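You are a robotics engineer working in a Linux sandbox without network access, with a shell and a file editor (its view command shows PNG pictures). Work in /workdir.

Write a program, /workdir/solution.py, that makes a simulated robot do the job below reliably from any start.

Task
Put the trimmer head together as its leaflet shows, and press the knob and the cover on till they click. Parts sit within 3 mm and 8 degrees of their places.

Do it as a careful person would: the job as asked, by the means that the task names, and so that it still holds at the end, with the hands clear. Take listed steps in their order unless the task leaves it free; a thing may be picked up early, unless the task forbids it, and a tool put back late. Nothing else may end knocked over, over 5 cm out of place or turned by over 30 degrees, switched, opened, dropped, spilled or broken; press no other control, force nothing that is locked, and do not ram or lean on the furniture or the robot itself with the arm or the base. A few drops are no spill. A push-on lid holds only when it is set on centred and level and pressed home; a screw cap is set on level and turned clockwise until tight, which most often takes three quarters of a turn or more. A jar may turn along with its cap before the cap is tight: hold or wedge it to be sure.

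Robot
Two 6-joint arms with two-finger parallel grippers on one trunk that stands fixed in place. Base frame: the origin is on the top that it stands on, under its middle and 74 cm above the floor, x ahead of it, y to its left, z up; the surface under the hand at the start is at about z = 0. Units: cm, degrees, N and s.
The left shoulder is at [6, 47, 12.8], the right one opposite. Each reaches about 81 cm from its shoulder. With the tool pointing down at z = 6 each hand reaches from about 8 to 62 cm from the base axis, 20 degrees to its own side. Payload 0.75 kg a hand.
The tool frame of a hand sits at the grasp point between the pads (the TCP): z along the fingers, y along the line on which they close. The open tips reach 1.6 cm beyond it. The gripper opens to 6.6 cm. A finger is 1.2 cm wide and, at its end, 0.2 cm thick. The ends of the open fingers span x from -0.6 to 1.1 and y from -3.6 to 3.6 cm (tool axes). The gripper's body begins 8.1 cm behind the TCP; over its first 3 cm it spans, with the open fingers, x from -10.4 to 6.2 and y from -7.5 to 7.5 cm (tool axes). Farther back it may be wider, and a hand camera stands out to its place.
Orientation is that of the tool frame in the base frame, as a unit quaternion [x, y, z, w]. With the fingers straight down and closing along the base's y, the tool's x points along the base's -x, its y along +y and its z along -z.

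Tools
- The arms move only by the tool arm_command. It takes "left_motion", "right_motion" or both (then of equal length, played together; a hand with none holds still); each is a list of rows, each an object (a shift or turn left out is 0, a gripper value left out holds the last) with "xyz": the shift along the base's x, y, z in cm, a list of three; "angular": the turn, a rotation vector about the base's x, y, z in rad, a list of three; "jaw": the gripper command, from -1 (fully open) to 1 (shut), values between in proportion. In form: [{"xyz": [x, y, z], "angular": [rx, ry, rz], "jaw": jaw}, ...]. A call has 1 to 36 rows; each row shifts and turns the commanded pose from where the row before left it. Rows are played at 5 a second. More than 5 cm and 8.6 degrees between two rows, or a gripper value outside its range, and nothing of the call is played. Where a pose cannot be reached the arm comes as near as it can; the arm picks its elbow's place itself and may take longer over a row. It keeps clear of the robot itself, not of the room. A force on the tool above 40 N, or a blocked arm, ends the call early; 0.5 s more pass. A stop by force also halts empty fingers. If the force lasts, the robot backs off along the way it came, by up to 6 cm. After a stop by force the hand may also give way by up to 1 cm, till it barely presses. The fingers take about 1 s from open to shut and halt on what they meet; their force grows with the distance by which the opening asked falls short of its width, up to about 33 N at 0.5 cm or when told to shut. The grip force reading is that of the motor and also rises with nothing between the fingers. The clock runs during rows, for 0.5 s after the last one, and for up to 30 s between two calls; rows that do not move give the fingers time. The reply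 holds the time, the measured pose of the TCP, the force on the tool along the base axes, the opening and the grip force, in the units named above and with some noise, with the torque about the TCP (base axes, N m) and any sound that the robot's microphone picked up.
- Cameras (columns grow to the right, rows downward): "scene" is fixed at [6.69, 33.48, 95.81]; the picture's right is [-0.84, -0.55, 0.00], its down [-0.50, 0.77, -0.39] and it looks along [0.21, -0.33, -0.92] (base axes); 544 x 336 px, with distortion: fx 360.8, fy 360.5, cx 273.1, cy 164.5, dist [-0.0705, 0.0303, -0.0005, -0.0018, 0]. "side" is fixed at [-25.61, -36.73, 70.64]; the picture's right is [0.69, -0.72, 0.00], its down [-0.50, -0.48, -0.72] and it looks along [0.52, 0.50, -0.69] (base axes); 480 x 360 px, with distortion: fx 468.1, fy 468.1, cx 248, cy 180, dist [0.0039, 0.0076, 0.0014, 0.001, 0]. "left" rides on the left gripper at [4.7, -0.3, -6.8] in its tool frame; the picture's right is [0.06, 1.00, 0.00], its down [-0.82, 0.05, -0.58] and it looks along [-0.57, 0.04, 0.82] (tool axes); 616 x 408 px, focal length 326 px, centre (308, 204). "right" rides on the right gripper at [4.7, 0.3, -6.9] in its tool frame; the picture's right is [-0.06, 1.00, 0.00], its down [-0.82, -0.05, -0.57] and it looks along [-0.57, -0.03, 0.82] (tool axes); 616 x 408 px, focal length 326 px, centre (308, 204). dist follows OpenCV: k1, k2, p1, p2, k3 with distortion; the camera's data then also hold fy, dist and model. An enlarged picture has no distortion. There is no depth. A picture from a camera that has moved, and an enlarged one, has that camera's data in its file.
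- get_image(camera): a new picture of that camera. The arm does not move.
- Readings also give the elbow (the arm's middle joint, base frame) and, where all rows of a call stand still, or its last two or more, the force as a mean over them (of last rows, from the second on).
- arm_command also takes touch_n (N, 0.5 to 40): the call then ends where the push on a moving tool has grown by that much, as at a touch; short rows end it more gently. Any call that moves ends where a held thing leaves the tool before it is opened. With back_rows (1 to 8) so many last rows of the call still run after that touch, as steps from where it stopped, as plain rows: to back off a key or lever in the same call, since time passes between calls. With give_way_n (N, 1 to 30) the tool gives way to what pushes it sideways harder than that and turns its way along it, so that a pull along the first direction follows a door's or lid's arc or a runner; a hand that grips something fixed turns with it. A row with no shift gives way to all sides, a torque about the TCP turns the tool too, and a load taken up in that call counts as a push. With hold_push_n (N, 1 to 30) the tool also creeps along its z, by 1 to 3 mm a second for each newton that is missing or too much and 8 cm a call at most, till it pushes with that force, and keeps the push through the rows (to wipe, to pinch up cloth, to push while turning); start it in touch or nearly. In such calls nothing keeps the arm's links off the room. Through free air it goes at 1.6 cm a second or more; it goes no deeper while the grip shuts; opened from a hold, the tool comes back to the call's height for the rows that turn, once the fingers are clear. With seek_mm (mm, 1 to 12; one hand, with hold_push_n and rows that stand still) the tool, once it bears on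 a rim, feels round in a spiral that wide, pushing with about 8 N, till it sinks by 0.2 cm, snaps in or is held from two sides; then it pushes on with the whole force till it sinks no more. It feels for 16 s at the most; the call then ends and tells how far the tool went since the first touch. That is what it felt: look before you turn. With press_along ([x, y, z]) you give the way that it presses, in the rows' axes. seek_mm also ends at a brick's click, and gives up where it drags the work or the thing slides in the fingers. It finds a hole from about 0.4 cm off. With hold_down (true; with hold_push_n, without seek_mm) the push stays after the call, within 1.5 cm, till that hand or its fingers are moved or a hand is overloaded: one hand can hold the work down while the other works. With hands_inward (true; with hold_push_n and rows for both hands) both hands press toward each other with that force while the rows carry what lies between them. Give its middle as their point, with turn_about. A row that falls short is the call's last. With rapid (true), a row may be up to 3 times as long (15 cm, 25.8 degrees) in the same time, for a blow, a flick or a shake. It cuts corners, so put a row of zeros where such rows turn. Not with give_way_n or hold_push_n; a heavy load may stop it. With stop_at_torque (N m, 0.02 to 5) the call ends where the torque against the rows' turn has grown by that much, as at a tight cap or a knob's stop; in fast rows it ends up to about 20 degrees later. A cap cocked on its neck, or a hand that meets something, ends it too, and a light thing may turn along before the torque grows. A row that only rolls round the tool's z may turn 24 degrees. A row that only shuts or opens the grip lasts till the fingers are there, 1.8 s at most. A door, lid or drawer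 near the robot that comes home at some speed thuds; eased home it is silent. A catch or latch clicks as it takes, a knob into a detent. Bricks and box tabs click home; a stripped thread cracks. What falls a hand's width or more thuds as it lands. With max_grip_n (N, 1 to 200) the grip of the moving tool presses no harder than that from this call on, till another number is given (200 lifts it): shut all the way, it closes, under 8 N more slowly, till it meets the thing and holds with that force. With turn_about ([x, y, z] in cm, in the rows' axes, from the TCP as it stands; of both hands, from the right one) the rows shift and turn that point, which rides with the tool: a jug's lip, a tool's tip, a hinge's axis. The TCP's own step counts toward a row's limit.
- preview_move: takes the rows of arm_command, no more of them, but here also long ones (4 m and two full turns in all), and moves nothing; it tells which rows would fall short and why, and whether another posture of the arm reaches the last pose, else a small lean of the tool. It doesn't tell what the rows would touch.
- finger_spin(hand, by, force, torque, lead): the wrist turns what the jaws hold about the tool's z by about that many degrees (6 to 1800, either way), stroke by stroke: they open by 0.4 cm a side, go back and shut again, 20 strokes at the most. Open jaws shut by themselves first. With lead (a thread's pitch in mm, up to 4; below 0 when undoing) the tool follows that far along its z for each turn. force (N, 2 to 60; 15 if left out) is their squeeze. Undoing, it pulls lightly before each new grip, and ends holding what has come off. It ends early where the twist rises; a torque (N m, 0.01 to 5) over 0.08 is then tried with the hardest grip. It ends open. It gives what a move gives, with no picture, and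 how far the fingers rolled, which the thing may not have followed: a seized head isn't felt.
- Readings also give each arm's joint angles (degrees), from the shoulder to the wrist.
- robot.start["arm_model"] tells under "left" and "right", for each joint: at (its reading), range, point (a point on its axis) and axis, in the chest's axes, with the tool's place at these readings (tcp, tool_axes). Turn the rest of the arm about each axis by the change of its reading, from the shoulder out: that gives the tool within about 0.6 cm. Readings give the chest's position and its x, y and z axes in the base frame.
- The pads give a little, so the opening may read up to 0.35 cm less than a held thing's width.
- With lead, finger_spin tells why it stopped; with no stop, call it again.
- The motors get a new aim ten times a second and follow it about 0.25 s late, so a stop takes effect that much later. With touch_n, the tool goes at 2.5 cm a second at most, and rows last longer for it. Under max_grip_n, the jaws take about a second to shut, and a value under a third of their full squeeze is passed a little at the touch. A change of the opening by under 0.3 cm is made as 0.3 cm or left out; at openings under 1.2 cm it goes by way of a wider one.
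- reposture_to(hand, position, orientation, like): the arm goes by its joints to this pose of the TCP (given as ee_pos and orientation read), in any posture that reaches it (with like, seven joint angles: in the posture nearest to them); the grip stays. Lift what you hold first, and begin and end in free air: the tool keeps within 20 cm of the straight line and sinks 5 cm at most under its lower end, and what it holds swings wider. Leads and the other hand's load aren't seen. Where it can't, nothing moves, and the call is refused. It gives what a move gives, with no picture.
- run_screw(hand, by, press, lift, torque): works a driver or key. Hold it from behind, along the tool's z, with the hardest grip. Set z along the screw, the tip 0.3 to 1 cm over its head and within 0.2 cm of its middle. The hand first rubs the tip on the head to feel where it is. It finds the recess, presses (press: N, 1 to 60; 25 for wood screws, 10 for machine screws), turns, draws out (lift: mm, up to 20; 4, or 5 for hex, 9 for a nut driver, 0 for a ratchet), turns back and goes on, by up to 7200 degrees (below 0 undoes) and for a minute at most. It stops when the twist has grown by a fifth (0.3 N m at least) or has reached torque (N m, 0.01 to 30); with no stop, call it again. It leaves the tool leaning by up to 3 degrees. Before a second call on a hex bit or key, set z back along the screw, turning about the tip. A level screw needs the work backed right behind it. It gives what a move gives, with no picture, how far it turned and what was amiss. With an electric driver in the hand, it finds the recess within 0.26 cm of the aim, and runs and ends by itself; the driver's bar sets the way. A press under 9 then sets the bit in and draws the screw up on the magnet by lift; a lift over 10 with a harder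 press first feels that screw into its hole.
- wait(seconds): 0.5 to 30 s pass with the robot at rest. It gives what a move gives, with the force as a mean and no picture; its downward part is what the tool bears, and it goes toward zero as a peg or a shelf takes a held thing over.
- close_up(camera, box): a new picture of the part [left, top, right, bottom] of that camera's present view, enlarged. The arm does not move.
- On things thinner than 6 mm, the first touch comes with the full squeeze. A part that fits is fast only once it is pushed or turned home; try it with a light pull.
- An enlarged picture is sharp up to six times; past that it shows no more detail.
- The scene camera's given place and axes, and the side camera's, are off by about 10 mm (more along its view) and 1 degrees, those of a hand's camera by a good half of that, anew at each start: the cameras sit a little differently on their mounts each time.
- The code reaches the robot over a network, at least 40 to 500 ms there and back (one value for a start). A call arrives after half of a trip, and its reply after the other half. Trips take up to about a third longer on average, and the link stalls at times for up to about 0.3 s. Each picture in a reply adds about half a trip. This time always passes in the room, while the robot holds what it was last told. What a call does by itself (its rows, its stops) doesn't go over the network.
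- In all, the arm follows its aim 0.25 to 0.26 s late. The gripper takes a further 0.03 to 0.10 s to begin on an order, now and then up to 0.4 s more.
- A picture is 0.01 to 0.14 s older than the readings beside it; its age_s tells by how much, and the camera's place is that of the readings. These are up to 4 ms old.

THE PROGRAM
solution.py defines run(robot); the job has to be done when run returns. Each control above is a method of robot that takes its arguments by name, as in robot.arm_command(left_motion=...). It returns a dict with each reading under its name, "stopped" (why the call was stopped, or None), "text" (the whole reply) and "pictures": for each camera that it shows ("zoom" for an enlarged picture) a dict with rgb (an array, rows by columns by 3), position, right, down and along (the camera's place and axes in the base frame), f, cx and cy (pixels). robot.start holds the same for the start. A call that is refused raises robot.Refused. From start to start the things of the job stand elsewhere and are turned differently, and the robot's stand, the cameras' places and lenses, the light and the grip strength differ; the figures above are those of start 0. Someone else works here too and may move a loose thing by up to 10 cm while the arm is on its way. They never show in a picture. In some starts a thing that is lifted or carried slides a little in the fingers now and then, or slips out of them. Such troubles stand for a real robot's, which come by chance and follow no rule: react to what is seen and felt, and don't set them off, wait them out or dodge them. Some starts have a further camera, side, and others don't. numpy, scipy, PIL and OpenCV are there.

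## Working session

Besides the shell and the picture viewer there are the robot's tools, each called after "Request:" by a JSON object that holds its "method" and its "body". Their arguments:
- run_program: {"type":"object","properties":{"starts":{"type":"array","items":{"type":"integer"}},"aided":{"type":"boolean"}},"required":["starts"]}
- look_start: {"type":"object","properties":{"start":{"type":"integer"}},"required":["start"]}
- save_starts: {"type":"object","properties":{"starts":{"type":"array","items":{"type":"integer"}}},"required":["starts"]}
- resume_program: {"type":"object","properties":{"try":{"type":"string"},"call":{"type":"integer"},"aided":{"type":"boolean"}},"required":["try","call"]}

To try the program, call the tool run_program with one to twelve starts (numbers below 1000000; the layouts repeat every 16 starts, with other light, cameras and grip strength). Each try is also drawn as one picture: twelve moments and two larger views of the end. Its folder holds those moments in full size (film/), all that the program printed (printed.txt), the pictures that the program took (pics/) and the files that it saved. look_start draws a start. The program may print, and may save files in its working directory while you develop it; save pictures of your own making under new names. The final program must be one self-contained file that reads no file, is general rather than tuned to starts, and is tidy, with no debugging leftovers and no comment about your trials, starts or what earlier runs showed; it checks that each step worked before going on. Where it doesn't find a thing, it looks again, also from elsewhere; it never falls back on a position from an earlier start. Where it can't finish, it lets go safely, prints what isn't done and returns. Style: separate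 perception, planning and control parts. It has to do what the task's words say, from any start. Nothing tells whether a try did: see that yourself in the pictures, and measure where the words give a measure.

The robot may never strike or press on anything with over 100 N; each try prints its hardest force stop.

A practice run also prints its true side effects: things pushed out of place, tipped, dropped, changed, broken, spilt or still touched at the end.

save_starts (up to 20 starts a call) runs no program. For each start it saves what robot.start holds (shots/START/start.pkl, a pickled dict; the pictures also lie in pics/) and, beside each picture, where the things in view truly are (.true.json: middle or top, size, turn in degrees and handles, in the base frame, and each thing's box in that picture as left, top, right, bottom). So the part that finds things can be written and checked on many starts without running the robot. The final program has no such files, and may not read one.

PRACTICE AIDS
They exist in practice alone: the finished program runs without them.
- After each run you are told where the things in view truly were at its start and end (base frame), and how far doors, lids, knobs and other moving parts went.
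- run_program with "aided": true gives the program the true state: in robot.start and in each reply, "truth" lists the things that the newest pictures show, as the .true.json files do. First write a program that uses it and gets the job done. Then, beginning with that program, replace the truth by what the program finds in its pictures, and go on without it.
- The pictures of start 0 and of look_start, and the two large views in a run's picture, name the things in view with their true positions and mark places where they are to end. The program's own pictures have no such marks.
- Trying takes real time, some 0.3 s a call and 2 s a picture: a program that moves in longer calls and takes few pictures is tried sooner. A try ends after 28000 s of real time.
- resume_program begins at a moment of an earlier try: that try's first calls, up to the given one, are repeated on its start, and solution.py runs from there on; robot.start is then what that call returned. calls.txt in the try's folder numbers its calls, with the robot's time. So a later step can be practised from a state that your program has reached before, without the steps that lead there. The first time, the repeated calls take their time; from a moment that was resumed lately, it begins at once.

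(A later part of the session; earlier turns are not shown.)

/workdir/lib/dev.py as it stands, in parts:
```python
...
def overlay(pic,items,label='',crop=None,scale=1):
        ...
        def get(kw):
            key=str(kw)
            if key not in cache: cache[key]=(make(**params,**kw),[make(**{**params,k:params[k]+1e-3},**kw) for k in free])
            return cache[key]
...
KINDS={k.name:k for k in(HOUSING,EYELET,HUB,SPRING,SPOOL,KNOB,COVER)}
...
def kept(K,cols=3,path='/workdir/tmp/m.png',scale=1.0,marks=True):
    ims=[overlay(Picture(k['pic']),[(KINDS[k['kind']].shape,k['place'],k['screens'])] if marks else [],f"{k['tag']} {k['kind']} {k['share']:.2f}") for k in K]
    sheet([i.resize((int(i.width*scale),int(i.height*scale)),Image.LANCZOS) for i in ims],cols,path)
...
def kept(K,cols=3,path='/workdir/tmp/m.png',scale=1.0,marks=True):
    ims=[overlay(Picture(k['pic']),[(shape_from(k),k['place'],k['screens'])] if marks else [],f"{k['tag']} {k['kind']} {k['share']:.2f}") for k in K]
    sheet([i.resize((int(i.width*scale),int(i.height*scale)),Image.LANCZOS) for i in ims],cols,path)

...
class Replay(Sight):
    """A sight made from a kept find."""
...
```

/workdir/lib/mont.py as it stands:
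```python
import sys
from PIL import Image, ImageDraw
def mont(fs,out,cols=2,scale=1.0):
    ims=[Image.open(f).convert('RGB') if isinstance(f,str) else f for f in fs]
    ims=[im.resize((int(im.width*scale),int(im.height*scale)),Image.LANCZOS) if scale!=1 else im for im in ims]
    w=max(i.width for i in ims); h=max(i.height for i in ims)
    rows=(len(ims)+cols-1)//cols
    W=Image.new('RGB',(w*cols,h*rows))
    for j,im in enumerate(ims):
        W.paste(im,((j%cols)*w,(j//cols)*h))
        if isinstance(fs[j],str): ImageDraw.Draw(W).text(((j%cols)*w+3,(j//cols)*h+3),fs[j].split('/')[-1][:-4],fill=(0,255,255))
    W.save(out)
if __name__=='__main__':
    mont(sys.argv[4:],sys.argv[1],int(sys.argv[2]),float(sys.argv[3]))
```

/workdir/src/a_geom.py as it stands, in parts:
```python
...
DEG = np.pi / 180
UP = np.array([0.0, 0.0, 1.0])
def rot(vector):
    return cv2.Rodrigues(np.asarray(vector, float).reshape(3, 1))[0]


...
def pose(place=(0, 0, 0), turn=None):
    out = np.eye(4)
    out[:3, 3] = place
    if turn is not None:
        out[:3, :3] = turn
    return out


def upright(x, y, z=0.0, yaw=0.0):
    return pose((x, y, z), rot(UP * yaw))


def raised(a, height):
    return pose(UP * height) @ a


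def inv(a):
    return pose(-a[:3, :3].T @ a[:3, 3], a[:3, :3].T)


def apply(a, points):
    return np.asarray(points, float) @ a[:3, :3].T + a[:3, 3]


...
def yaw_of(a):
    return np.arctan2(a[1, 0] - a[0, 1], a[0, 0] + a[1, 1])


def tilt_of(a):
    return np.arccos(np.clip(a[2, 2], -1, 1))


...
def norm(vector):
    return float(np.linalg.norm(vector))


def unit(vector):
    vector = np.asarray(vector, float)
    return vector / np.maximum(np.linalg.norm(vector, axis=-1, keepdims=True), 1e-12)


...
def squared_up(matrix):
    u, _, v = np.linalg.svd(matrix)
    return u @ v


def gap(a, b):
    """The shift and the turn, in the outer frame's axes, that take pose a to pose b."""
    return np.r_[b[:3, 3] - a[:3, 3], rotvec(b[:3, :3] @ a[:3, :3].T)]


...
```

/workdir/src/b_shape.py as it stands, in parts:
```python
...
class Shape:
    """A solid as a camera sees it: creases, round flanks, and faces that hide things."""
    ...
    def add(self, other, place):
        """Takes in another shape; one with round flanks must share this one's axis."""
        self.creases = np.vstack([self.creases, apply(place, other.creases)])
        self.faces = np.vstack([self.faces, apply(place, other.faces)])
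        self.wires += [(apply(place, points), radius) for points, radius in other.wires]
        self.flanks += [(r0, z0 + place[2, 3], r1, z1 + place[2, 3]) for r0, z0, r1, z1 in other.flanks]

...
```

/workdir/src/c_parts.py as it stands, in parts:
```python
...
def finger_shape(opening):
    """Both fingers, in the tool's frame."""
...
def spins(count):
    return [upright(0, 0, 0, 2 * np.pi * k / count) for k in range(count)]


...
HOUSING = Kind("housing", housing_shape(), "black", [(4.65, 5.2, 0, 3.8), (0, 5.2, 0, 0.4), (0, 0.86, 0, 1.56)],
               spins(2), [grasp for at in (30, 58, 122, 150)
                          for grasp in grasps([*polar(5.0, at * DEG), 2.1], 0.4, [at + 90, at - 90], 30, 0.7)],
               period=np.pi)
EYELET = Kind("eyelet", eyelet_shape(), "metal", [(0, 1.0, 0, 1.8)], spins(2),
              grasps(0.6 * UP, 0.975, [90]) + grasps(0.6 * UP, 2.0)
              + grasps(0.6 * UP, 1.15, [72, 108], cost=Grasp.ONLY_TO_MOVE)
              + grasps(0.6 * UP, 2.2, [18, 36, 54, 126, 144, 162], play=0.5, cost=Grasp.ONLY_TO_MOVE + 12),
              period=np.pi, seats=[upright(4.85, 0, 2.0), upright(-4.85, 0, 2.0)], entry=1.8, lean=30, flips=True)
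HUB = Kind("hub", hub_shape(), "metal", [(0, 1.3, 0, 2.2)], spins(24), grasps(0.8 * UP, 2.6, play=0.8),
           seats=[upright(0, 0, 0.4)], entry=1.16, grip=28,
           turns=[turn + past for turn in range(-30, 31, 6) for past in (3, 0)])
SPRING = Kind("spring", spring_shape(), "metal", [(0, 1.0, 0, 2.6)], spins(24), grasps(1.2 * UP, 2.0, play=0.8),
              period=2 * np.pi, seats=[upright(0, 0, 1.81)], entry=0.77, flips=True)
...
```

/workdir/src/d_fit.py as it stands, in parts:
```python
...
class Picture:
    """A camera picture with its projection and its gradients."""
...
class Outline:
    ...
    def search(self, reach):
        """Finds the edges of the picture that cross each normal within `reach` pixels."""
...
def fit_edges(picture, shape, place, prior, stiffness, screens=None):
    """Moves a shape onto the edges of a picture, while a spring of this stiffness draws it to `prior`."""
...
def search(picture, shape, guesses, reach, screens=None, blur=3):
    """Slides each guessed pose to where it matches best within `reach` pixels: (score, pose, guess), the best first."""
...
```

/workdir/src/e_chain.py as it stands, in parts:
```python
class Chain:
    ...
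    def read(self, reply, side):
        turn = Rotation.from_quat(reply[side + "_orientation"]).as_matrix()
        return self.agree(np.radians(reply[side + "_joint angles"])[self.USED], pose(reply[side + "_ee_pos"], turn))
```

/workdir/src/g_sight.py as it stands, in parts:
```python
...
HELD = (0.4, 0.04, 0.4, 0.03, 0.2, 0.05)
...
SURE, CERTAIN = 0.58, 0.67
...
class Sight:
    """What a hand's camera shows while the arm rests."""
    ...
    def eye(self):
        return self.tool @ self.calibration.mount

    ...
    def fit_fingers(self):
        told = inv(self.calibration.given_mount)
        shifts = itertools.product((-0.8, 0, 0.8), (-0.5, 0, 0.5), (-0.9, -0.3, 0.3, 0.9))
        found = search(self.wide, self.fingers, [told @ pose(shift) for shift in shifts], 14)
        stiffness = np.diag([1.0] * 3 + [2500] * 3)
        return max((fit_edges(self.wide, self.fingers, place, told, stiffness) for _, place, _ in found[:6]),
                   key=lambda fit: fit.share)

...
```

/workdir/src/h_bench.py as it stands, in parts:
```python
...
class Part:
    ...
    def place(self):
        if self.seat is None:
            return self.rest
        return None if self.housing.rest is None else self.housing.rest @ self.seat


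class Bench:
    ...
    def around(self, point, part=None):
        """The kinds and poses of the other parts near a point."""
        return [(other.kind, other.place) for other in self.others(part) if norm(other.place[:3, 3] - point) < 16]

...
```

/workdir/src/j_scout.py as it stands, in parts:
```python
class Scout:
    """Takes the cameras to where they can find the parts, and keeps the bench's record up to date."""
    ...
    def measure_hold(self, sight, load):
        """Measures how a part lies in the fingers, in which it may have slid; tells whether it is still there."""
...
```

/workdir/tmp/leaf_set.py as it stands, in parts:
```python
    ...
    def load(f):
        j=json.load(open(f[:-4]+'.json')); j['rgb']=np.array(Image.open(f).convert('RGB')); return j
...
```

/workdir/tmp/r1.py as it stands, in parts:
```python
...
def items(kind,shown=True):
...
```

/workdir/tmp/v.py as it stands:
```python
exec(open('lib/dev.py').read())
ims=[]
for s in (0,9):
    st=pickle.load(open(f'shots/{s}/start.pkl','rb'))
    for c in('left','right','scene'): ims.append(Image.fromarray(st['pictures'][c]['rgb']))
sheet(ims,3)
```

View /workdir/tmp/m.png

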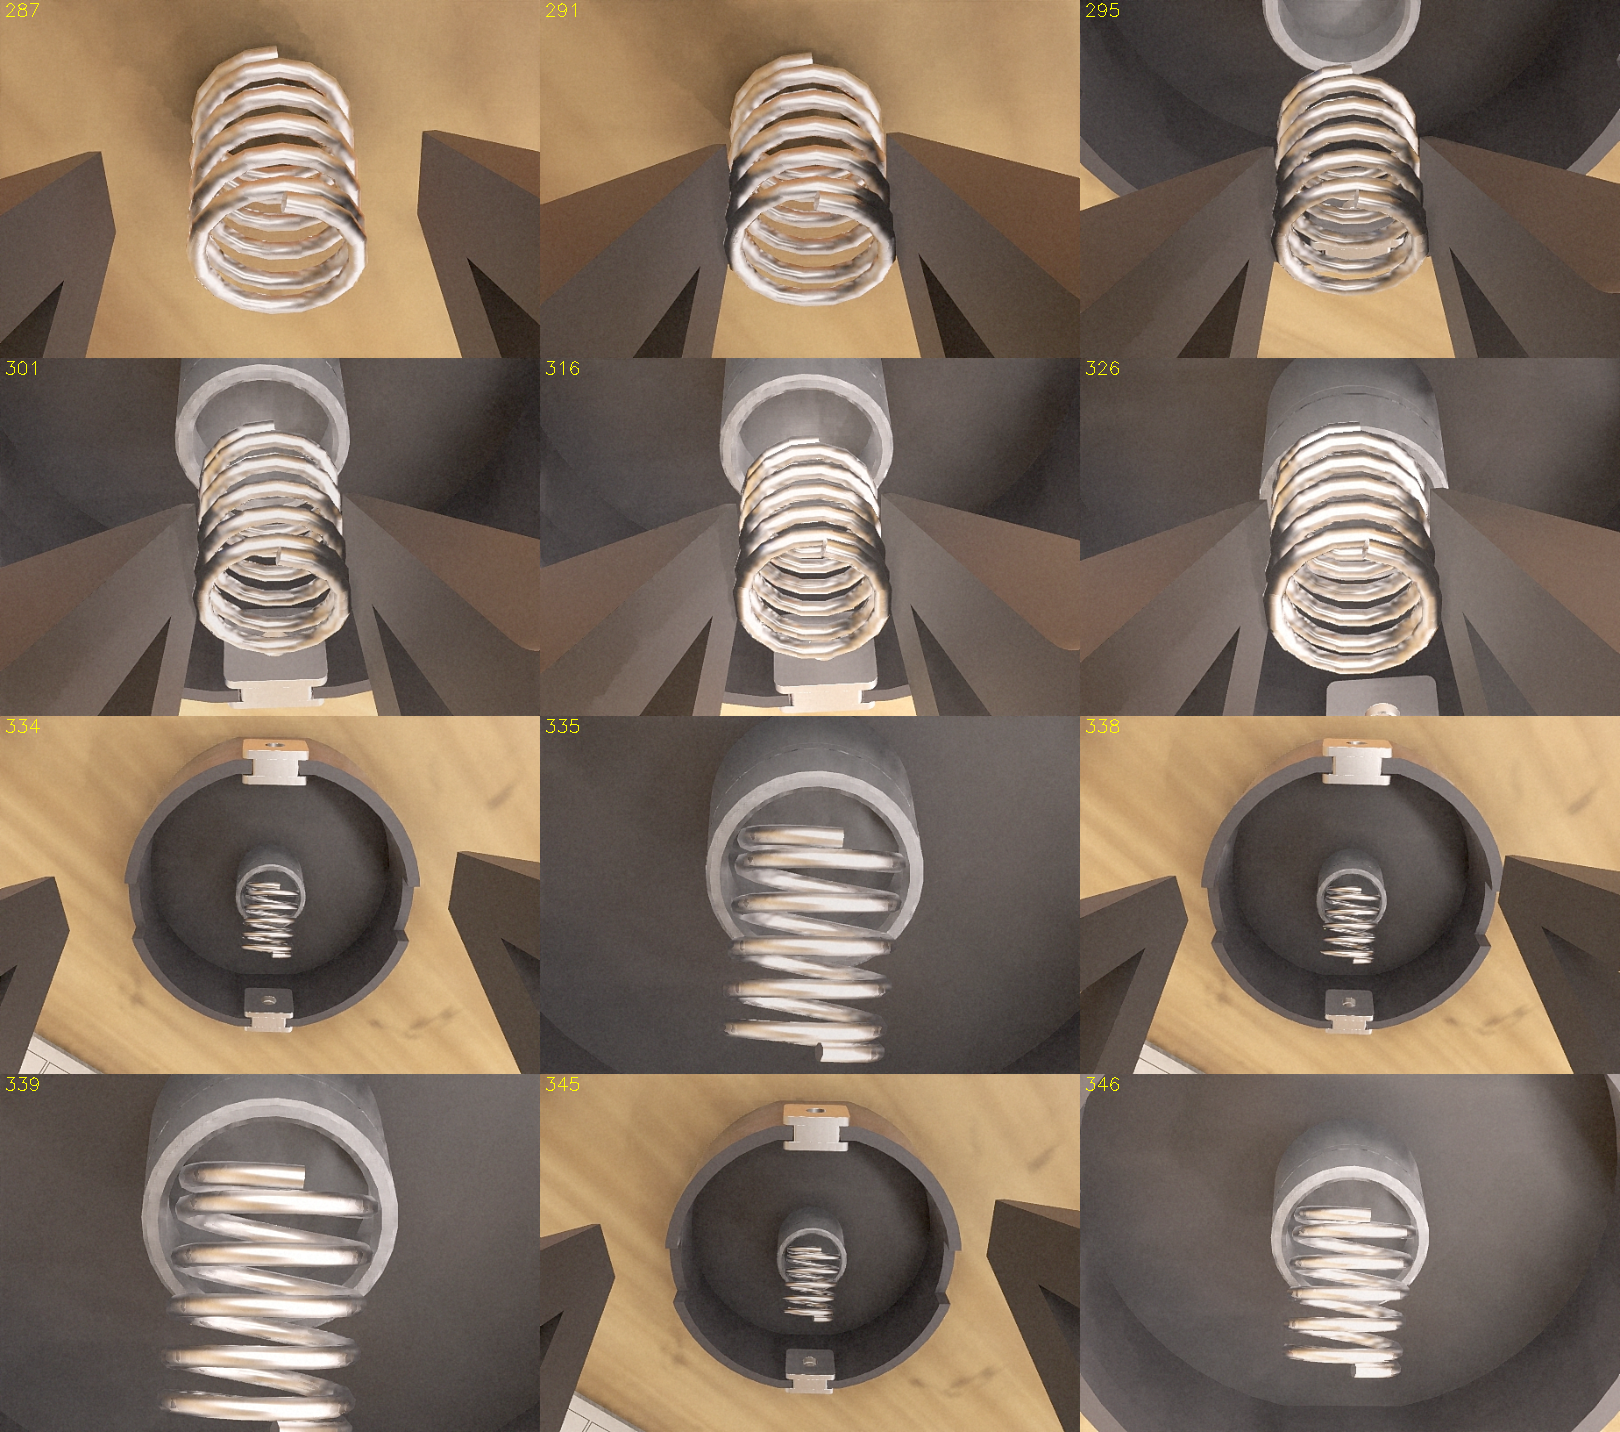

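```bash
cd /workdir; cat runs/045_start257/pics/301_zoom.json; echo; cat > tmp/an257.py <<'E'
exec(open('/workdir/lib/dev.py').read())
R='/workdir/runs/045_start257/pics/'
def pic(n):
    f=glob.glob(R+f'{n}_*.png')[0]; d=json.load(open(f[:-4]+'.json')); d['rgb']=np.array(Image.open(f).convert('RGB')); return Picture(d)
fing=finger_shape(1.9)
ims=[]
H=upright(42.0,-3.4,0,-134*DEG)
sh=Shape()
for k,p in [(HOUSING,np.eye(4)),(EYELET,EYELET.seats[0]),(EYELET,EYELET.seats[1]),(HUB,HUB.seats[0])]: sh.add(k.shape,p)
st=np.diag(np.array([3,3,3,.1,.1,.1])**-2.)
for w,z in [(294,295),(300,301),(315,316),(325,326),(333,335),(337,339)]:
    W,Z=pic(w),pic(z)
    gs=[inv(W.told)@pose((0,0,dz))@H for dz in (-2,-1,0,1,2)]
    f=max((fit_edges(W,sh,p,p,st) for _,p,g in search(W,sh,gs,60)[:5]),key=lambda f:f.share)
    seat=f.place@SPRING.seats[0]
    best=[]
    toward=inv(seat)[:3,3]; b=np.arctan2(toward[1],toward[0])
    tilts=(-20,-10,0,10,20,30) if z<330 else (40,55,70)
    zs={295:(3.3,),301:(1.0,1.5,2),316:(1.0,1.5,2),326:(0,0.5,1)}.get(z,(0.8,))
    gs=[seat@pose(UP*h,rot(UP*b)@rot([0,-t*DEG,0])@rot(UP*s*DEG)) for h in zs for t in tilts for s in range(0,360,30)]
    st2=np.diag(np.array([1,1,1,.2,.2,.3])**-2.)
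    fs=sorted((fit_edges(Z,SPRING.shape,p,p,st2) for _,p,g in search(Z,SPRING.shape,gs,150)[:12]),key=lambda f:-f.share)
    for g in fs[:3]:
        rel=inv(seat)@g.place
        print(z,'housing %.2f'%f.share,'spring %.2f'%g.share,'foot',rot(-UP*b)@rel[:3,3],'axis',rot(-UP*b)@rel[:3,2],'tilt %.1f'%(tilt_of(rel)/DEG),'cam',g.place[:3,3],g.place[:3,2])
    ims.append(overlay(Z,[(SPRING.shape,fs[0].place,None),(HUB.shape,f.place@HUB.seats[0],None)],str(z)))
cv2.imwrite('tmp/m.png',np.vstack([np.hstack([np.array(i)[...,::-1] for i in ims[k:k+3]]) for k in (0,3)]))
E
python3 tmp/an257.py
```

```text
{"position": [36.9, -8.14, 10.93], "right": [-0.7163, 0.6976, -0.016], "down": [0.384, 0.4132, 0.8257], "along": [0.5826, 0.5853, -0.5639], "f": 801.2, "cx": 312.9, "cy": 371.1, "age_s": 0.045}
295 housing 0.70 spring 0.78 foot [-0.075  0.008  3.422] axis [ 0.002 -0.003  1.   ] tilt 0.2 cam [-0.086 -2.978 10.113] [ 0.026  0.822 -0.569]
295 housing 0.70 spring 0.78 foot [-0.087  0.009  3.437] axis [ 0.001 -0.005  1.   ] tilt 0.3 cam [-0.086 -2.958 10.115] [ 0.028  0.822 -0.568]
295 housing 0.70 spring 0.77 foot [-0.059  0.004  3.406] axis [ 0.002 -0.002  1.   ] tilt 0.2 cam [-0.082 -3.    10.109] [ 0.025  0.822 -0.569]
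301 housing 0.67 spring 0.80 foot [ 0.024 -0.065  1.465] axis [0.012 0.005 1.   ] tilt 0.7 cam [-0.079 -2.966 10.104] [ 0.023  0.818 -0.574]
301 housing 0.67 spring 0.79 foot [ 0.027 -0.066  1.468] axis [0.012 0.005 1.   ] tilt 0.8 cam [-0.077 -2.964 10.1  ] [ 0.023  0.818 -0.574]
301 housing 0.67 spring 0.79 foot [-0.002 -0.065  1.484] axis [0.019 0.004 1.   ] tilt 1.1 cam [-0.078 -2.935 10.115] [ 0.023  0.814 -0.58 ]
316 housing 0.68 spring 0.77 foot [-0.192 -0.017  1.448] axis [0.141 0.007 0.99 ] tilt 8.1 cam [-0.07  -2.772 10.261] [ 0.02   0.739 -0.673]
316 housing 0.68 spring 0.76 foot [-0.206 -0.016  1.456] axis [0.167 0.004 0.986] tilt 9.6 cam [-0.07  -2.758 10.267] [ 0.022  0.721 -0.693]
316 housing 0.68 spring 0.76 foot [-0.213 -0.013  1.488] axis [0.175 0.001 0.985] tilt 10.1 cam [-0.072 -2.728 10.255] [ 0.025  0.715 -0.699]
326 housing 0.66 spring 0.79 foot [0.498 0.073 0.922] axis [ 0.082 -0.012  0.997] tilt 4.7 cam [-0.081 -2.776 10.252] [ 0.026  0.742 -0.67 ]
326 housing 0.66 spring 0.78 foot [0.472 0.073 0.933] axis [ 0.085 -0.013  0.996] tilt 5.0 cam [-0.079 -2.752 10.266] [ 0.027  0.739 -0.673]
326 housing 0.66 spring 0.78 foot [0.505 0.07  0.898] axis [ 0.08  -0.01   0.997] tilt 4.6 cam [-0.077 -2.799 10.261] [ 0.024  0.743 -0.669]
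335 housing 0.84 spring 0.62 foot [ 0.791 -0.06   1.213] axis [-0.813  0.064  0.579] tilt 54.6 cam [ 0.489 -4.492 19.729] [-0.01   1.     0.004]
335 housing 0.84 spring 0.60 foot [ 0.6   -0.157  0.734] axis [-0.814  0.052  0.578] tilt 54.7 cam [ 0.595 -4.622 20.227] [0.001 1.    0.004]
335 housing 0.84 spring 0.60 foot [ 0.484 -0.008  1.196] axis [-0.82   0.058  0.569] tilt 55.3 cam [ 0.455 -4.25  19.924] [-0.004  1.     0.016]
339 housing 0.82 spring 0.57 foot [0.307 0.045 1.281] axis [-0.793  0.02   0.609] tilt 52.5 cam [ 0.292 -2.953 16.118] [ 0.035  0.998 -0.042]
339 housing 0.82 spring 0.56 foot [0.266 0.055 1.128] axis [-0.792  0.015  0.61 ] tilt 52.4 cam [ 0.283 -3.007 16.267] [ 0.04   0.998 -0.044]
339 housing 0.82 spring 0.56 foot [0.399 0.017 0.857] axis [-0.832  0.05   0.552] tilt 56.5 cam [ 0.31  -3.273 16.411] [0.008 1.    0.028]
```

View /workdir/tmp/m.png

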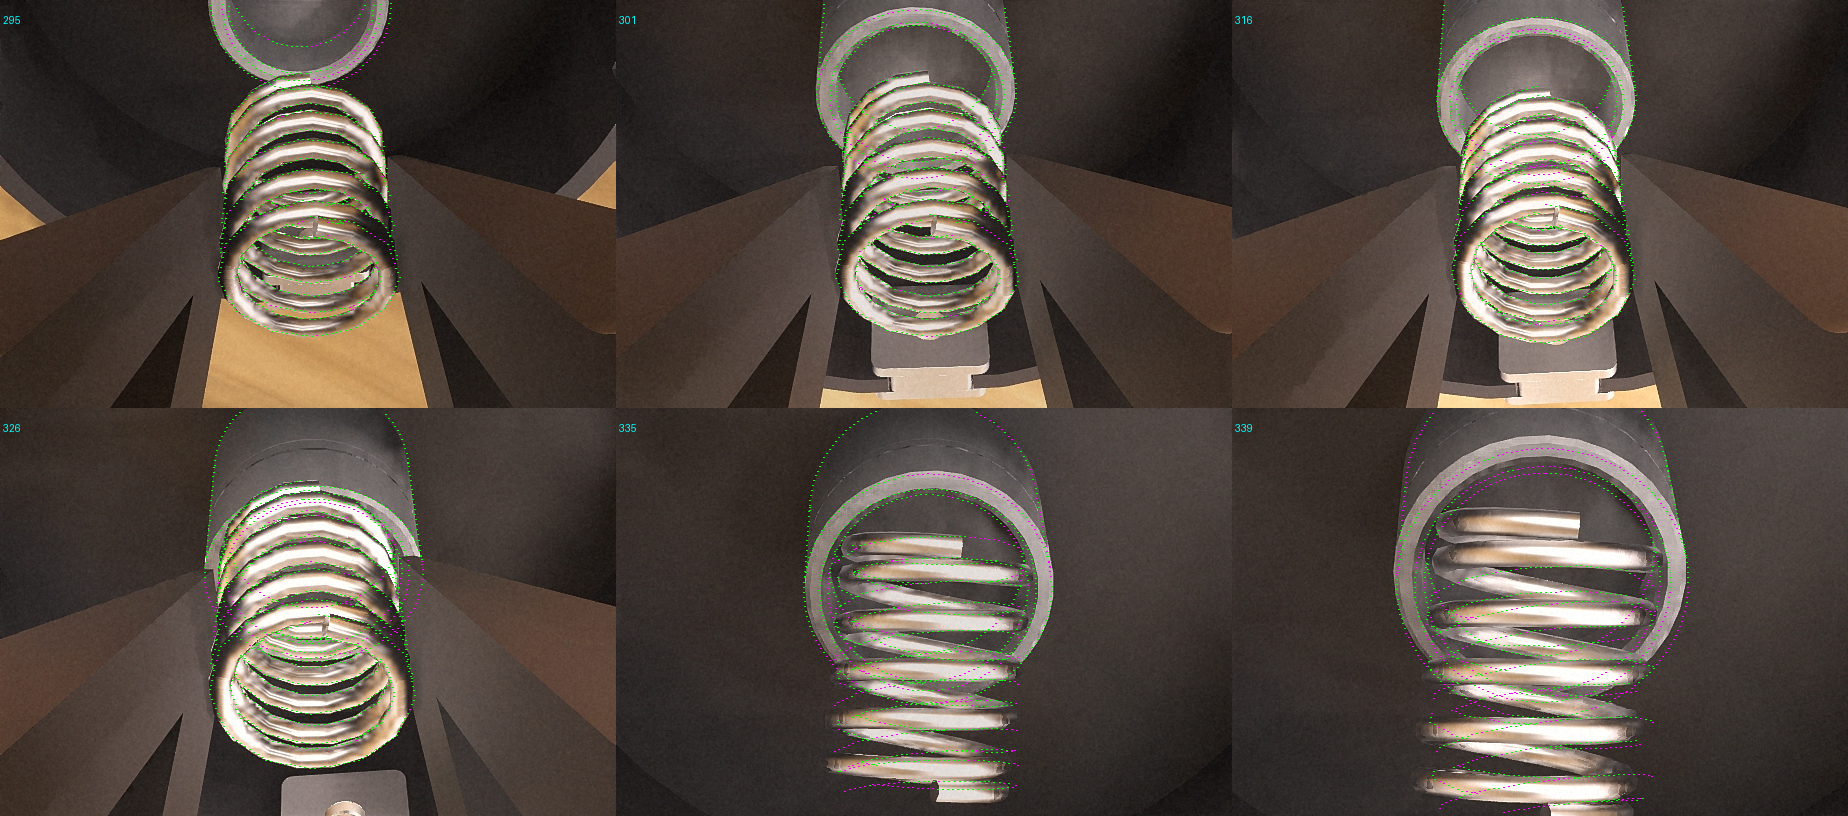

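```bash
cd /workdir; cat > tmp/an257b.py <<'E'
exec(open('/workdir/tmp/an257.py').read().split('for w,z in')[0])
foot={295:[-0.086,-2.978,10.113],301:[-0.079,-2.966,10.104],316:[-0.07,-2.772,10.261],326:[-0.081,-2.776,10.252]}
for w,z in [(294,295),(300,301),(315,316),(325,326)]:
    W,Z=pic(w),pic(z)
    gs=[inv(W.told)@pose((0,0,dz))@H for dz in (-2,-1,0,1,2)]
    f=max((fit_edges(W,sh,p,p,st) for _,p,g in search(W,sh,gs,60)[:5]),key=lambda f:f.share)
    print(z,'foot by readings',apply(Z.told,foot[z]),'along',Z.told[:3,2],'housing by readings',(W.told@f.place)[:3,3],(W.told@f.place)[:3,2],round(yaw_of(W.told@f.place)/DEG,1))
E
python3 tmp/an257b.py
```

```text
295 foot by readings [41.876 -3.459  4.741] along [ 0.596  0.569 -0.566] housing by readings [41.99  -3.697 -0.491] [-0.033  0.033  0.999] -132.3
301 foot by readings [41.704 -3.507  2.785] along [ 0.583  0.585 -0.564] housing by readings [41.874 -3.634 -0.484] [-0.032  0.03   0.999] -132.2
316 foot by readings [41.89  -3.415  2.766] along [ 0.599  0.57  -0.563] housing by readings [41.883 -3.651 -0.492] [-0.032  0.031  0.999] -132.2
326 foot by readings [41.465 -3.921  2.303] along [ 0.608  0.516 -0.603] housing by readings [41.871 -3.611 -0.428] [-0.033  0.03   0.999] -132.2
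```

```bash
cd /workdir; cat > tmp/fake.py <<'E'
exec(open('/workdir/lib/dev.py').read())
import types
def rpic(run,n):
    f=glob.glob(f'/workdir/runs/{run}/pics/{n:03d}_*.png')[0]; d=json.load(open(f[:-4]+'.json')); d['rgb']=np.array(Image.open(f).convert('RGB')); return Picture(d)
MOUNT={'right':pose([4.7,0.3,-6.9],squared_up(np.column_stack([[-0.06,1,0],[-0.82,-0.05,-0.57],[-0.57,-0.03,0.82]]))),
       'left':pose([4.7,-0.3,-6.8],squared_up(np.column_stack([[0.06,1,0],[-0.82,0.05,-0.58],[-0.57,0.04,0.82]])))}
class Fake(Sight):
    def __init__(s,wide,zoom,side,opening,mount=None,eye=None):
        s.wide,s.zoom,s.side=wide,zoom,side; s.fingers=finger_shape(opening)
        s.calibration=types.SimpleNamespace(given_mount=MOUNT[side],mount=MOUNT[side] if mount is None else mount); s._eye=wide.told if eye is None else eye
    def heed(s,p): pass
    @property
    def tool(s): return s._eye@inv(s.calibration.mount)
    def close_up(s,p,r): return s.zoom
E
cat > tmp/an257c.py <<'E'
exec(open('/workdir/tmp/fake.py').read())
R='045_start257'
s=Fake(rpic(R,1) if 0 else rpic(R,333),None,'right',6.6); f=s.fit_fingers(); mount=inv(f.place); print('fingers',f.share,gap(MOUNT['right'],mount))
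of=Sight.find
def find(self,*a,**k):
    fit=of(self,*a,**k); print('   find %.3f n%d'%(fit.share,fit.count),fit.place[:3,3],fit.place[:3,2]); return fit
Sight.find=find
ofe=fit_edges
def fit_edges(p,sh,place,*a):
    r=ofe(p,sh,place,*a); print('        from',place[:3,3],place[:3,2],'-> %.3f'%r.share,r.place[:3,3],r.place[:3,2]); return r
Z=rpic(R,301); st2=np.diag(np.array([1,1,1,.2,.2,.3])**-2.)
ax=unit([0.023,0.818,-0.574]); base=pose([-0.079,-2.966,10.104],rot(unit(np.cross(UP,ax))*np.arccos(ax[2])))
g=max((ofe(Z,SPRING.shape,base@sp,base@sp,st2) for sp in spins(24)),key=lambda f:f.share)
load=types.SimpleNamespace(part=types.SimpleNamespace(kind=SPRING),hold=mount@g.place); print(g.share,load.hold)
scout=types.SimpleNamespace(bench=types.SimpleNamespace(around=lambda p:[]))
for w,z in [(300,301),(315,316),(325,326)]:
    s=Fake(rpic(R,w),rpic(R,z),'right',1.9,mount); print(z,Scout.measure_hold(scout,s,load),(inv(mount)@load.hold)[:3,3],'world',(s.tool@load.hold)[:3,3])
E
python3 tmp/an257c.py
```

```text
fingers 0.8212916764632638 [-0.575 -0.03  -0.231  0.001 -0.009  0.002]
0.7937652784113006 [[ 0.942  0.018 -0.336  0.712]
 [ 0.02  -1.     0.001 -0.001]
 [-0.336 -0.008 -0.942  2.821]
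 [ 0.     0.     0.     1.   ]]
        from [-0.091 -2.965 10.098] [ 0.025  0.819 -0.574] -> 0.801 [-0.081 -2.965 10.108] [ 0.024  0.819 -0.574]
        from [-0.132 -3.081 10.972] [ 0.029  0.774 -0.632] -> 0.799 [-0.077 -2.963 10.098] [ 0.022  0.819 -0.574]
        from [-0.104 -3.086 10.062] [ 0.036  0.924 -0.38 ] -> 0.645 [-0.086 -3.088 10.102] [ 0.025  0.913 -0.407]
   find 0.801 n738 [-0.081 -2.965 10.108] [ 0.024  0.819 -0.574]
        from [-0.091 -2.965 10.098] [ 0.025  0.819 -0.574] -> 0.801 [-0.081 -2.965 10.108] [ 0.024  0.819 -0.574]
   find 0.801 n738 [-0.081 -2.965 10.108] [ 0.024  0.819 -0.574]
301 True [-0.081 -2.965 10.108] world [41.71  -3.507  2.782]
        from [-0.056 -2.623 10.203] [ 0.01   0.657 -0.754] -> 0.763 [-0.066 -2.753 10.254] [ 0.014  0.721 -0.692]
        from [-0.081 -2.831 10.147] [ 0.024  0.811 -0.585] -> 0.681 [-0.091 -2.872 10.339] [ 0.036  0.801 -0.598]
        from [-0.082 -3.078 10.982] [ 0.025  0.774 -0.632] -> 0.731 [-0.052 -3.139 11.171] [ 0.008  0.767 -0.642]
   find 0.763 n736 [-0.066 -2.753 10.254] [ 0.014  0.721 -0.692]
        from [-0.081 -2.868 10.136] [ 0.024  0.813 -0.582] -> 0.677 [-0.095 -2.878 10.341] [ 0.038  0.802 -0.596]
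   find 0.677 n716 [-0.095 -2.878 10.341] [ 0.038  0.802 -0.596]
316 True [-0.066 -2.753 10.254] world [41.905 -3.394  2.781]
        from [-0.066 -2.731 10.26 ] [ 0.014  0.72  -0.694] -> 0.797 [-0.074 -2.776 10.243] [ 0.023  0.743 -0.669]
        from [-0.101 -2.897 10.214] [ 0.029  0.857 -0.515] -> 0.678 [-0.065 -2.943 10.318] [ 0.013  0.857 -0.516]
        from [-0.138 -2.823 11.153] [ 0.022  0.669 -0.743] -> 0.657 [-0.099 -2.798 10.746] [-0.007  0.715 -0.699]
   find 0.797 n834 [-0.074 -2.776 10.243] [ 0.023  0.743 -0.669]
        from [-0.066 -2.731 10.26 ] [ 0.014  0.72  -0.694] -> 0.797 [-0.074 -2.776 10.243] [ 0.023  0.743 -0.669]
   find 0.797 n834 [-0.074 -2.776 10.243] [ 0.023  0.743 -0.669]
326 True [-0.074 -2.776 10.243] world [41.455 -3.92   2.309]
```

```bash
cd /workdir; nproc; ls -d runs/03[5-9]* runs/04[0-2]* | wc -l; ls -la runs/040_start208/; sed -n 80,200p lib/dev.py; cat > tmp/collect.py <<'E'
exec(open('/workdir/lib/dev.py').read())
rng=np.random.default_rng(0); out=[]
for d in sorted(glob.glob('/workdir/runs/03[57]_*')+glob.glob('/workdir/runs/040_*')):
    if not os.path.exists(d+'/keep.pkl'): continue
    K=[]
    with open(d+'/keep.pkl','rb') as f:
        while True:
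            try: K.append(pickle.load(f))
            except EOFError: break
    by={}
    for k in K:
        if tuple(k['spread'])==HELD and k['doubt']==0.05: by.setdefault(k['kind'],[]).append(k)
    for kind,ks in by.items():
        for i in rng.permutation(len(ks))[:3 if kind=='spring' else 1]:
            ks[i]['run']=os.path.basename(d); out.append(ks[i])
pickle.dump(out,open('/workdir/tmp/held.pkl','wb'))
for kind in 'eyelet hub spring spool knob cover'.split():
    s=np.array([k['share'] for k in out if k['kind']==kind]); print(kind,len(s),np.percentile(s,[0,10,50,90,100]))
E
python3 tmp/collect.py
```

```text
2
79
total 139120
drwxr-xr-x   4 agent agent      4096 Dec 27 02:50 .
drwxr-xr-x 163 agent agent      4096 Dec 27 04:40 ..
-rw-r--r--   1 agent agent      9515 Jan  1  1970 calls.txt
drwxr-xr-x   2 agent agent      4096 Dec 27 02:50 film
-rw-r--r--   1 agent agent   1631321 Jan  1  1970 film.png
-rw-r--r--   1 agent agent 137324587 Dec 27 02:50 keep.pkl
-rw-r--r--   1 agent agent   3230944 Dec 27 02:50 log.pkl
-rw-r--r--   1 agent agent     65055 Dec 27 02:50 more.pkl
-rw-r--r--   1 agent agent     40978 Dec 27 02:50 notes.txt
drwxr-xr-x   2 agent agent     12288 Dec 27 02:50 pics
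-rw-r--r--   1 agent agent       137 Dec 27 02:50 printed.txt
-rw-r--r--   1 agent agent    103673 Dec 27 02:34 solution.py
        s=10**np.floor(np.log10((l[1]-l[0])/4)); s*=[k for k in(1,2,5,10) if (l[1]-l[0])/(s*k)<=9][0]; return np.arange(np.ceil(l[0]/s)*s,l[1],s)
    for t in ticks(xl): d.line([f(t,yl[0]),f(t,yl[1])],fill=(120,)*3 if abs(t)<1e-9 else (220,)*3); d.text((f(t,yl[0])[0]-8,size[1]-16),'%.3g'%round(t,6),fill='black')
    for t in ticks(yl): d.line([f(xl[0],t),f(xl[1],t)],fill=(120,)*3 if abs(t)<1e-9 else (220,)*3); d.text((1,f(0,t)[1]-5),'%.3g'%round(t,6),fill='black')
    for s,c in zip(series,['red','green','blue','orange','purple','black','cyan']*9):
        P=[f(x,y) for x,y in zip(np.ravel(s[0]),np.ravel(s[1]))]
        if lines: d.line(P,fill=c)
        for u,v in P: d.ellipse([u-1,v-1,u+1,v+1],fill=c)
    d.text((40,1),title,fill='black'); return im
def sheet(ims,cols,path='/workdir/tmp/m.png'):
    w=max(i.width for i in ims); h=max(i.height for i in ims); out=Image.new('RGB',(w*cols,h*-(-len(ims)//cols)))
    for k,i in enumerate(ims): out.paste(i,(k%cols*w,k//cols*h))
    out.save(path)
KINDS={k.name:k for k in(HOUSING,EYELET,HUB,SPRING,SPOOL,KNOB,COVER)}
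def aspic(rgb,f,c): return Picture(dict(rgb=rgb,f=f,cx=c[0],cy=c[1],position=np.zeros(3),right=[1,0,0],down=[0,1,0],along=[0,0,1]))
def more(run=None): return pickle.load(open((lastrun() if run is None else rundir(run))+'/more.pkl','rb'))
def kept(K,cols=3,path='/workdir/tmp/m.png',scale=1.0,marks=True):
    ims=[overlay(Picture(k['pic']),[(KINDS[k['kind']].shape,k['place'],k['screens'])] if marks else [],f"{k['tag']} {k['kind']} {k['share']:.2f}") for k in K]
    sheet([i.resize((int(i.width*scale),int(i.height*scale)),Image.LANCZOS) for i in ims],cols,path)
def shape_from(k):
    if k.get('shape') is None: return KINDS[k['kind']].shape
    s=Shape(); vars(s).update(k['shape']); return s
def kept(K,cols=3,path='/workdir/tmp/m.png',scale=1.0,marks=True):
    ims=[overlay(Picture(k['pic']),[(shape_from(k),k['place'],k['screens'])] if marks else [],f"{k['tag']} {k['kind']} {k['share']:.2f}") for k in K]
    sheet([i.resize((int(i.width*scale),int(i.height*scale)),Image.LANCZOS) for i in ims],cols,path)

def more(run=None):
    d=lastrun() if run is None else rundir(run)
    out=pickle.load(open(d+'/more.pkl','rb')) if os.path.exists(d+'/more.pkl') else {}
    if os.path.exists(d+'/keep.pkl'):
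        out['keep']=[]; f=open(d+'/keep.pkl','rb')
        while True:
            try: out['keep'].append(pickle.load(f))
            except EOFError: break
    return out

class Replay(Sight):
    """A sight made from a kept find."""
    def __init__(s,k): s.k=k; s.picture=Picture(k['pic'])
    eye=property(lambda s:s.k['eye']); tool=property(lambda s:s.k['tool'])
    def heed(s,p): pass
    def screens(s,others=()): return s.k['screens'].astype(float)
    def close_up(s,*a): return s.picture
def stream(run):
    with open((run if '/' in run else rundir(run))+'/keep.pkl','rb') as f:
        while True:
            try: yield pickle.load(f)
            except EOFError: return
eyelet 35 [0.74  0.747 0.801 0.83  0.859]
hub 35 [0.686 0.723 0.759 0.793 0.816]
spring 105 [0.675 0.706 0.758 0.792 0.805]
spool 35 [0.624 0.772 0.806 0.833 0.84 ]
knob 35 [0.693 0.73  0.817 0.846 0.855]
cover 35 [0.763 0.778 0.813 0.843 0.852]
```

```bash
cd /workdir; cat > tmp/holdbench.py <<'E'
import os; os.environ['OMP_NUM_THREADS']=os.environ['OPENBLAS_NUM_THREADS']='1'
exec(open('/workdir/lib/dev.py').read())
import types,time
cv2.setNumThreads(1)
if len(sys.argv)>3: exec(open(sys.argv[3]).read())
K=[k for k in pickle.load(open('/workdir/tmp/held.pkl','rb')) if k['kind'] in sys.argv[1].split(',')]
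mode=sys.argv[2]; rng=np.random.default_rng(1)
scout=types.SimpleNamespace(bench=types.SimpleNamespace(around=lambda p:[]))
res={}
for k in K:
    kind=KINDS[k['kind']]; s=Replay(k); true=inv(k['tool'])@k['eye']@k['place']
    pad=np.array([0.33,0,1.2]); a=rng.uniform(-16,16)*DEG; sl=rng.uniform(0.3,1.3); up=rng.uniform(0,0.2)
    if mode=='none': a=sl=up=0
    if mode=='swing': sl=-up
    if mode=='slide': a*=0.3
    sw=pose(pad)@pose(turn=rot([0,a,0]))@pose(-pad)
    known=inv(k['tool'])@raised(k['tool']@sw@true,sl)
    load=types.SimpleNamespace(part=types.SimpleNamespace(kind=kind),hold=known)
    t=time.process_time(); ok=Scout.measure_hold(scout,s,load); t=time.process_time()-t
    e=norm(load.hold[:3,3]-true[:3,3]); ti=tilt_of(inv(true)@load.hold)/DEG
    res.setdefault(kind.name,[]).append((e,ti,ok,t,k['share']))
    if (e>0.12 or ti>3) and os.environ.get('V'): print(k['run'],k['tag'],kind.name,'a %.1f sl %.2f'%(a/DEG,sl),'err',load.hold[:3,3]-true[:3,3],'tilt %.1f'%ti,ok,'true share %.3f'%k['share'])
for n,r in res.items():
    r=np.array(r); print(mode,n,len(r),'bad(>0.12 or 3deg)',((r[:,0]>0.12)|(r[:,1]>3)).sum(),'>0.3:',(r[:,0]>0.3).sum(),'lost',(r[:,2]==0).sum(),'median %.3f %.2f'%(np.median(r[:,0]),np.median(r[:,1])),'t %.2f'%r[:,3].mean())
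E
A=eyelet,hub,spring,spool,knob,cover; (python3 tmp/holdbench.py $A swing > tmp/b1.txt & python3 tmp/holdbench.py $A slide > tmp/b2.txt; wait); cat tmp/b1.txt tmp/b2.txt
```

```text
swing eyelet 35 bad(>0.12 or 3deg) 4 >0.3: 0 lost 0 median 0.003 0.05 t 0.44
swing hub 35 bad(>0.12 or 3deg) 0 >0.3: 0 lost 0 median 0.000 0.00 t 0.53
swing spring 105 bad(>0.12 or 3deg) 34 >0.3: 25 lost 0 median 0.015 0.19 t 0.64
swing spool 35 bad(>0.12 or 3deg) 2 >0.3: 1 lost 0 median 0.001 0.01 t 0.53
swing knob 35 bad(>0.12 or 3deg) 3 >0.3: 0 lost 0 median 0.000 0.00 t 0.53
swing cover 35 bad(>0.12 or 3deg) 2 >0.3: 0 lost 0 median 0.000 0.00 t 2.34
slide eyelet 35 bad(>0.12 or 3deg) 1 >0.3: 0 lost 0 median 0.002 0.03 t 0.42
slide hub 35 bad(>0.12 or 3deg) 0 >0.3: 0 lost 0 median 0.000 0.00 t 0.56
slide spring 105 bad(>0.12 or 3deg) 14 >0.3: 4 lost 0 median 0.009 0.12 t 0.67
slide spool 35 bad(>0.12 or 3deg) 0 >0.3: 0 lost 0 median 0.001 0.01 t 0.54
slide knob 35 bad(>0.12 or 3deg) 1 >0.3: 0 lost 0 median 0.000 0.00 t 0.55
slide cover 35 bad(>0.12 or 3deg) 0 >0.3: 0 lost 0 median 0.000 0.00 t 2.21
```

```bash
cd /workdir; mk() { cat > tmp/$1.py <<E
def measure_hold(self, sight, load):
    kind, known = load.part.kind, sight.tool @ load.hold
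    others = self.bench.around(known[:3, 3])
    pad=np.array([0.33,0,1.2])
    swung = [sight.tool @ pose(pad, rot([0, lean * DEG, 0])) @ pose(-pad) @ load.hold for lean in $2]
    swung = [raised(g, -z) for z in $3 for g in swung]
    slid_fit = sight.find(kind, swung, 0.7, HELD, others, any_turn=True)
    fit = sight.find(kind, [known], 0.05, HELD, others, picture=slid_fit.picture, any_turn=True)
    fit = slid_fit if slid_fit.share > fit.share + $4 else fit
    if fit.share < SURE - 0.1:
        return False
    load.hold = inv(sight.tool) @ fit.found
    return True
Scout.measure_hold=measure_hold
E
}
mk v1 "(0,-4,4,-8,8,-12,12,-16,16)" "(0,1.0)" 0.04
mk v2 "(0,-4,4,-8,8,-12,12,-16,16)" "(0,0.5,1.0)" 0.02
for v in v1 v2; do (python3 tmp/holdbench.py spring swing tmp/$v.py > tmp/b1.txt & python3 tmp/holdbench.py spring slide tmp/$v.py > tmp/b2.txt; wait); echo $v; cat tmp/b1.txt tmp/b2.txt; done
```

```text
v1
swing spring 105 bad(>0.12 or 3deg) 21 >0.3: 12 lost 0 median 0.008 0.13 t 0.71
slide spring 105 bad(>0.12 or 3deg) 8 >0.3: 4 lost 0 median 0.008 0.13 t 0.85
v2
swing spring 105 bad(>0.12 or 3deg) 16 >0.3: 9 lost 0 median 0.008 0.12 t 1.16
slide spring 105 bad(>0.12 or 3deg) 7 >0.3: 3 lost 0 median 0.008 0.13 t 1.07
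```

```bash
cd /workdir; V=1 python3 tmp/holdbench.py spring swing tmp/v2.py; cat > tmp/dbgv.py <<'E'
exec(open('/workdir/tmp/v2.py').read())
E
python3 - <<'E'
exec(open('/workdir/lib/dev.py').read())
K=[k for k in pickle.load(open('/workdir/tmp/held.pkl','rb')) if k['kind']=='spring']
K.sort(key=lambda k:k['share'])
kept(K[:6]+K[50:53],3,scale=0.85)
E
```

```text
035_start102 115 spring a -7.0 sl -0.20 err [-0.066  0.065  0.007] tilt 3.8 True true share 0.770
035_start105 192 spring a -11.3 sl -0.14 err [-0.47  -0.037  0.104] tilt 9.4 True true share 0.679
035_start106 85 spring a -9.9 sl -0.17 err [ 0.112  0.001 -0.032] tilt 4.5 True true share 0.704
035_start106 79 spring a -7.2 sl -0.13 err [-0.254 -0.042 -0.022] tilt 6.4 True true share 0.706
035_start108 130 spring a 12.6 sl -0.12 err [-0.178  0.004  1.124] tilt 6.9 True true share 0.709
035_start109 277 spring a -8.1 sl -0.04 err [-0.103 -0.018  0.797] tilt 5.9 True true share 0.762
035_start110 106 spring a 6.1 sl -0.08 err [-0.217  0.013  1.063] tilt 8.2 True true share 0.768
037_start129 133 spring a -12.5 sl -0.06 err [-0.077  0.028 -0.211] tilt 4.5 True true share 0.693
037_start139 133 spring a 8.6 sl -0.03 err [-0.278 -0.034  0.794] tilt 2.6 True true share 0.720
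040_start208 118 spring a -11.1 sl -0.03 err [-0.169 -0.006  0.889] tilt 4.8 True true share 0.775
040_start212 130 spring a -2.3 sl -0.03 err [-0.091  0.013  1.351] tilt 8.7 True true share 0.719
040_start214 160 spring a 14.8 sl -0.07 err [-0.088  0.011  0.189] tilt 0.9 True true share 0.716
040_start215 119 spring a 13.7 sl -0.02 err [-0.154  0.05   0.761] tilt 3.1 True true share 0.725
040_start217 168 spring a -12.4 sl -0.02 err [-0.097 -0.01   0.15 ] tilt 2.3 True true share 0.743
040_start217 174 spring a 4.2 sl -0.01 err [-0.073  0.016  0.282] tilt 1.0 True true share 0.702
040_start223 116 spring a 14.9 sl -0.17 err [-0.169 -0.052  0.282] tilt 5.5 True true share 0.696
swing spring 105 bad(>0.12 or 3deg) 16 >0.3: 9 lost 0 median 0.008 0.12 t 0.85
```

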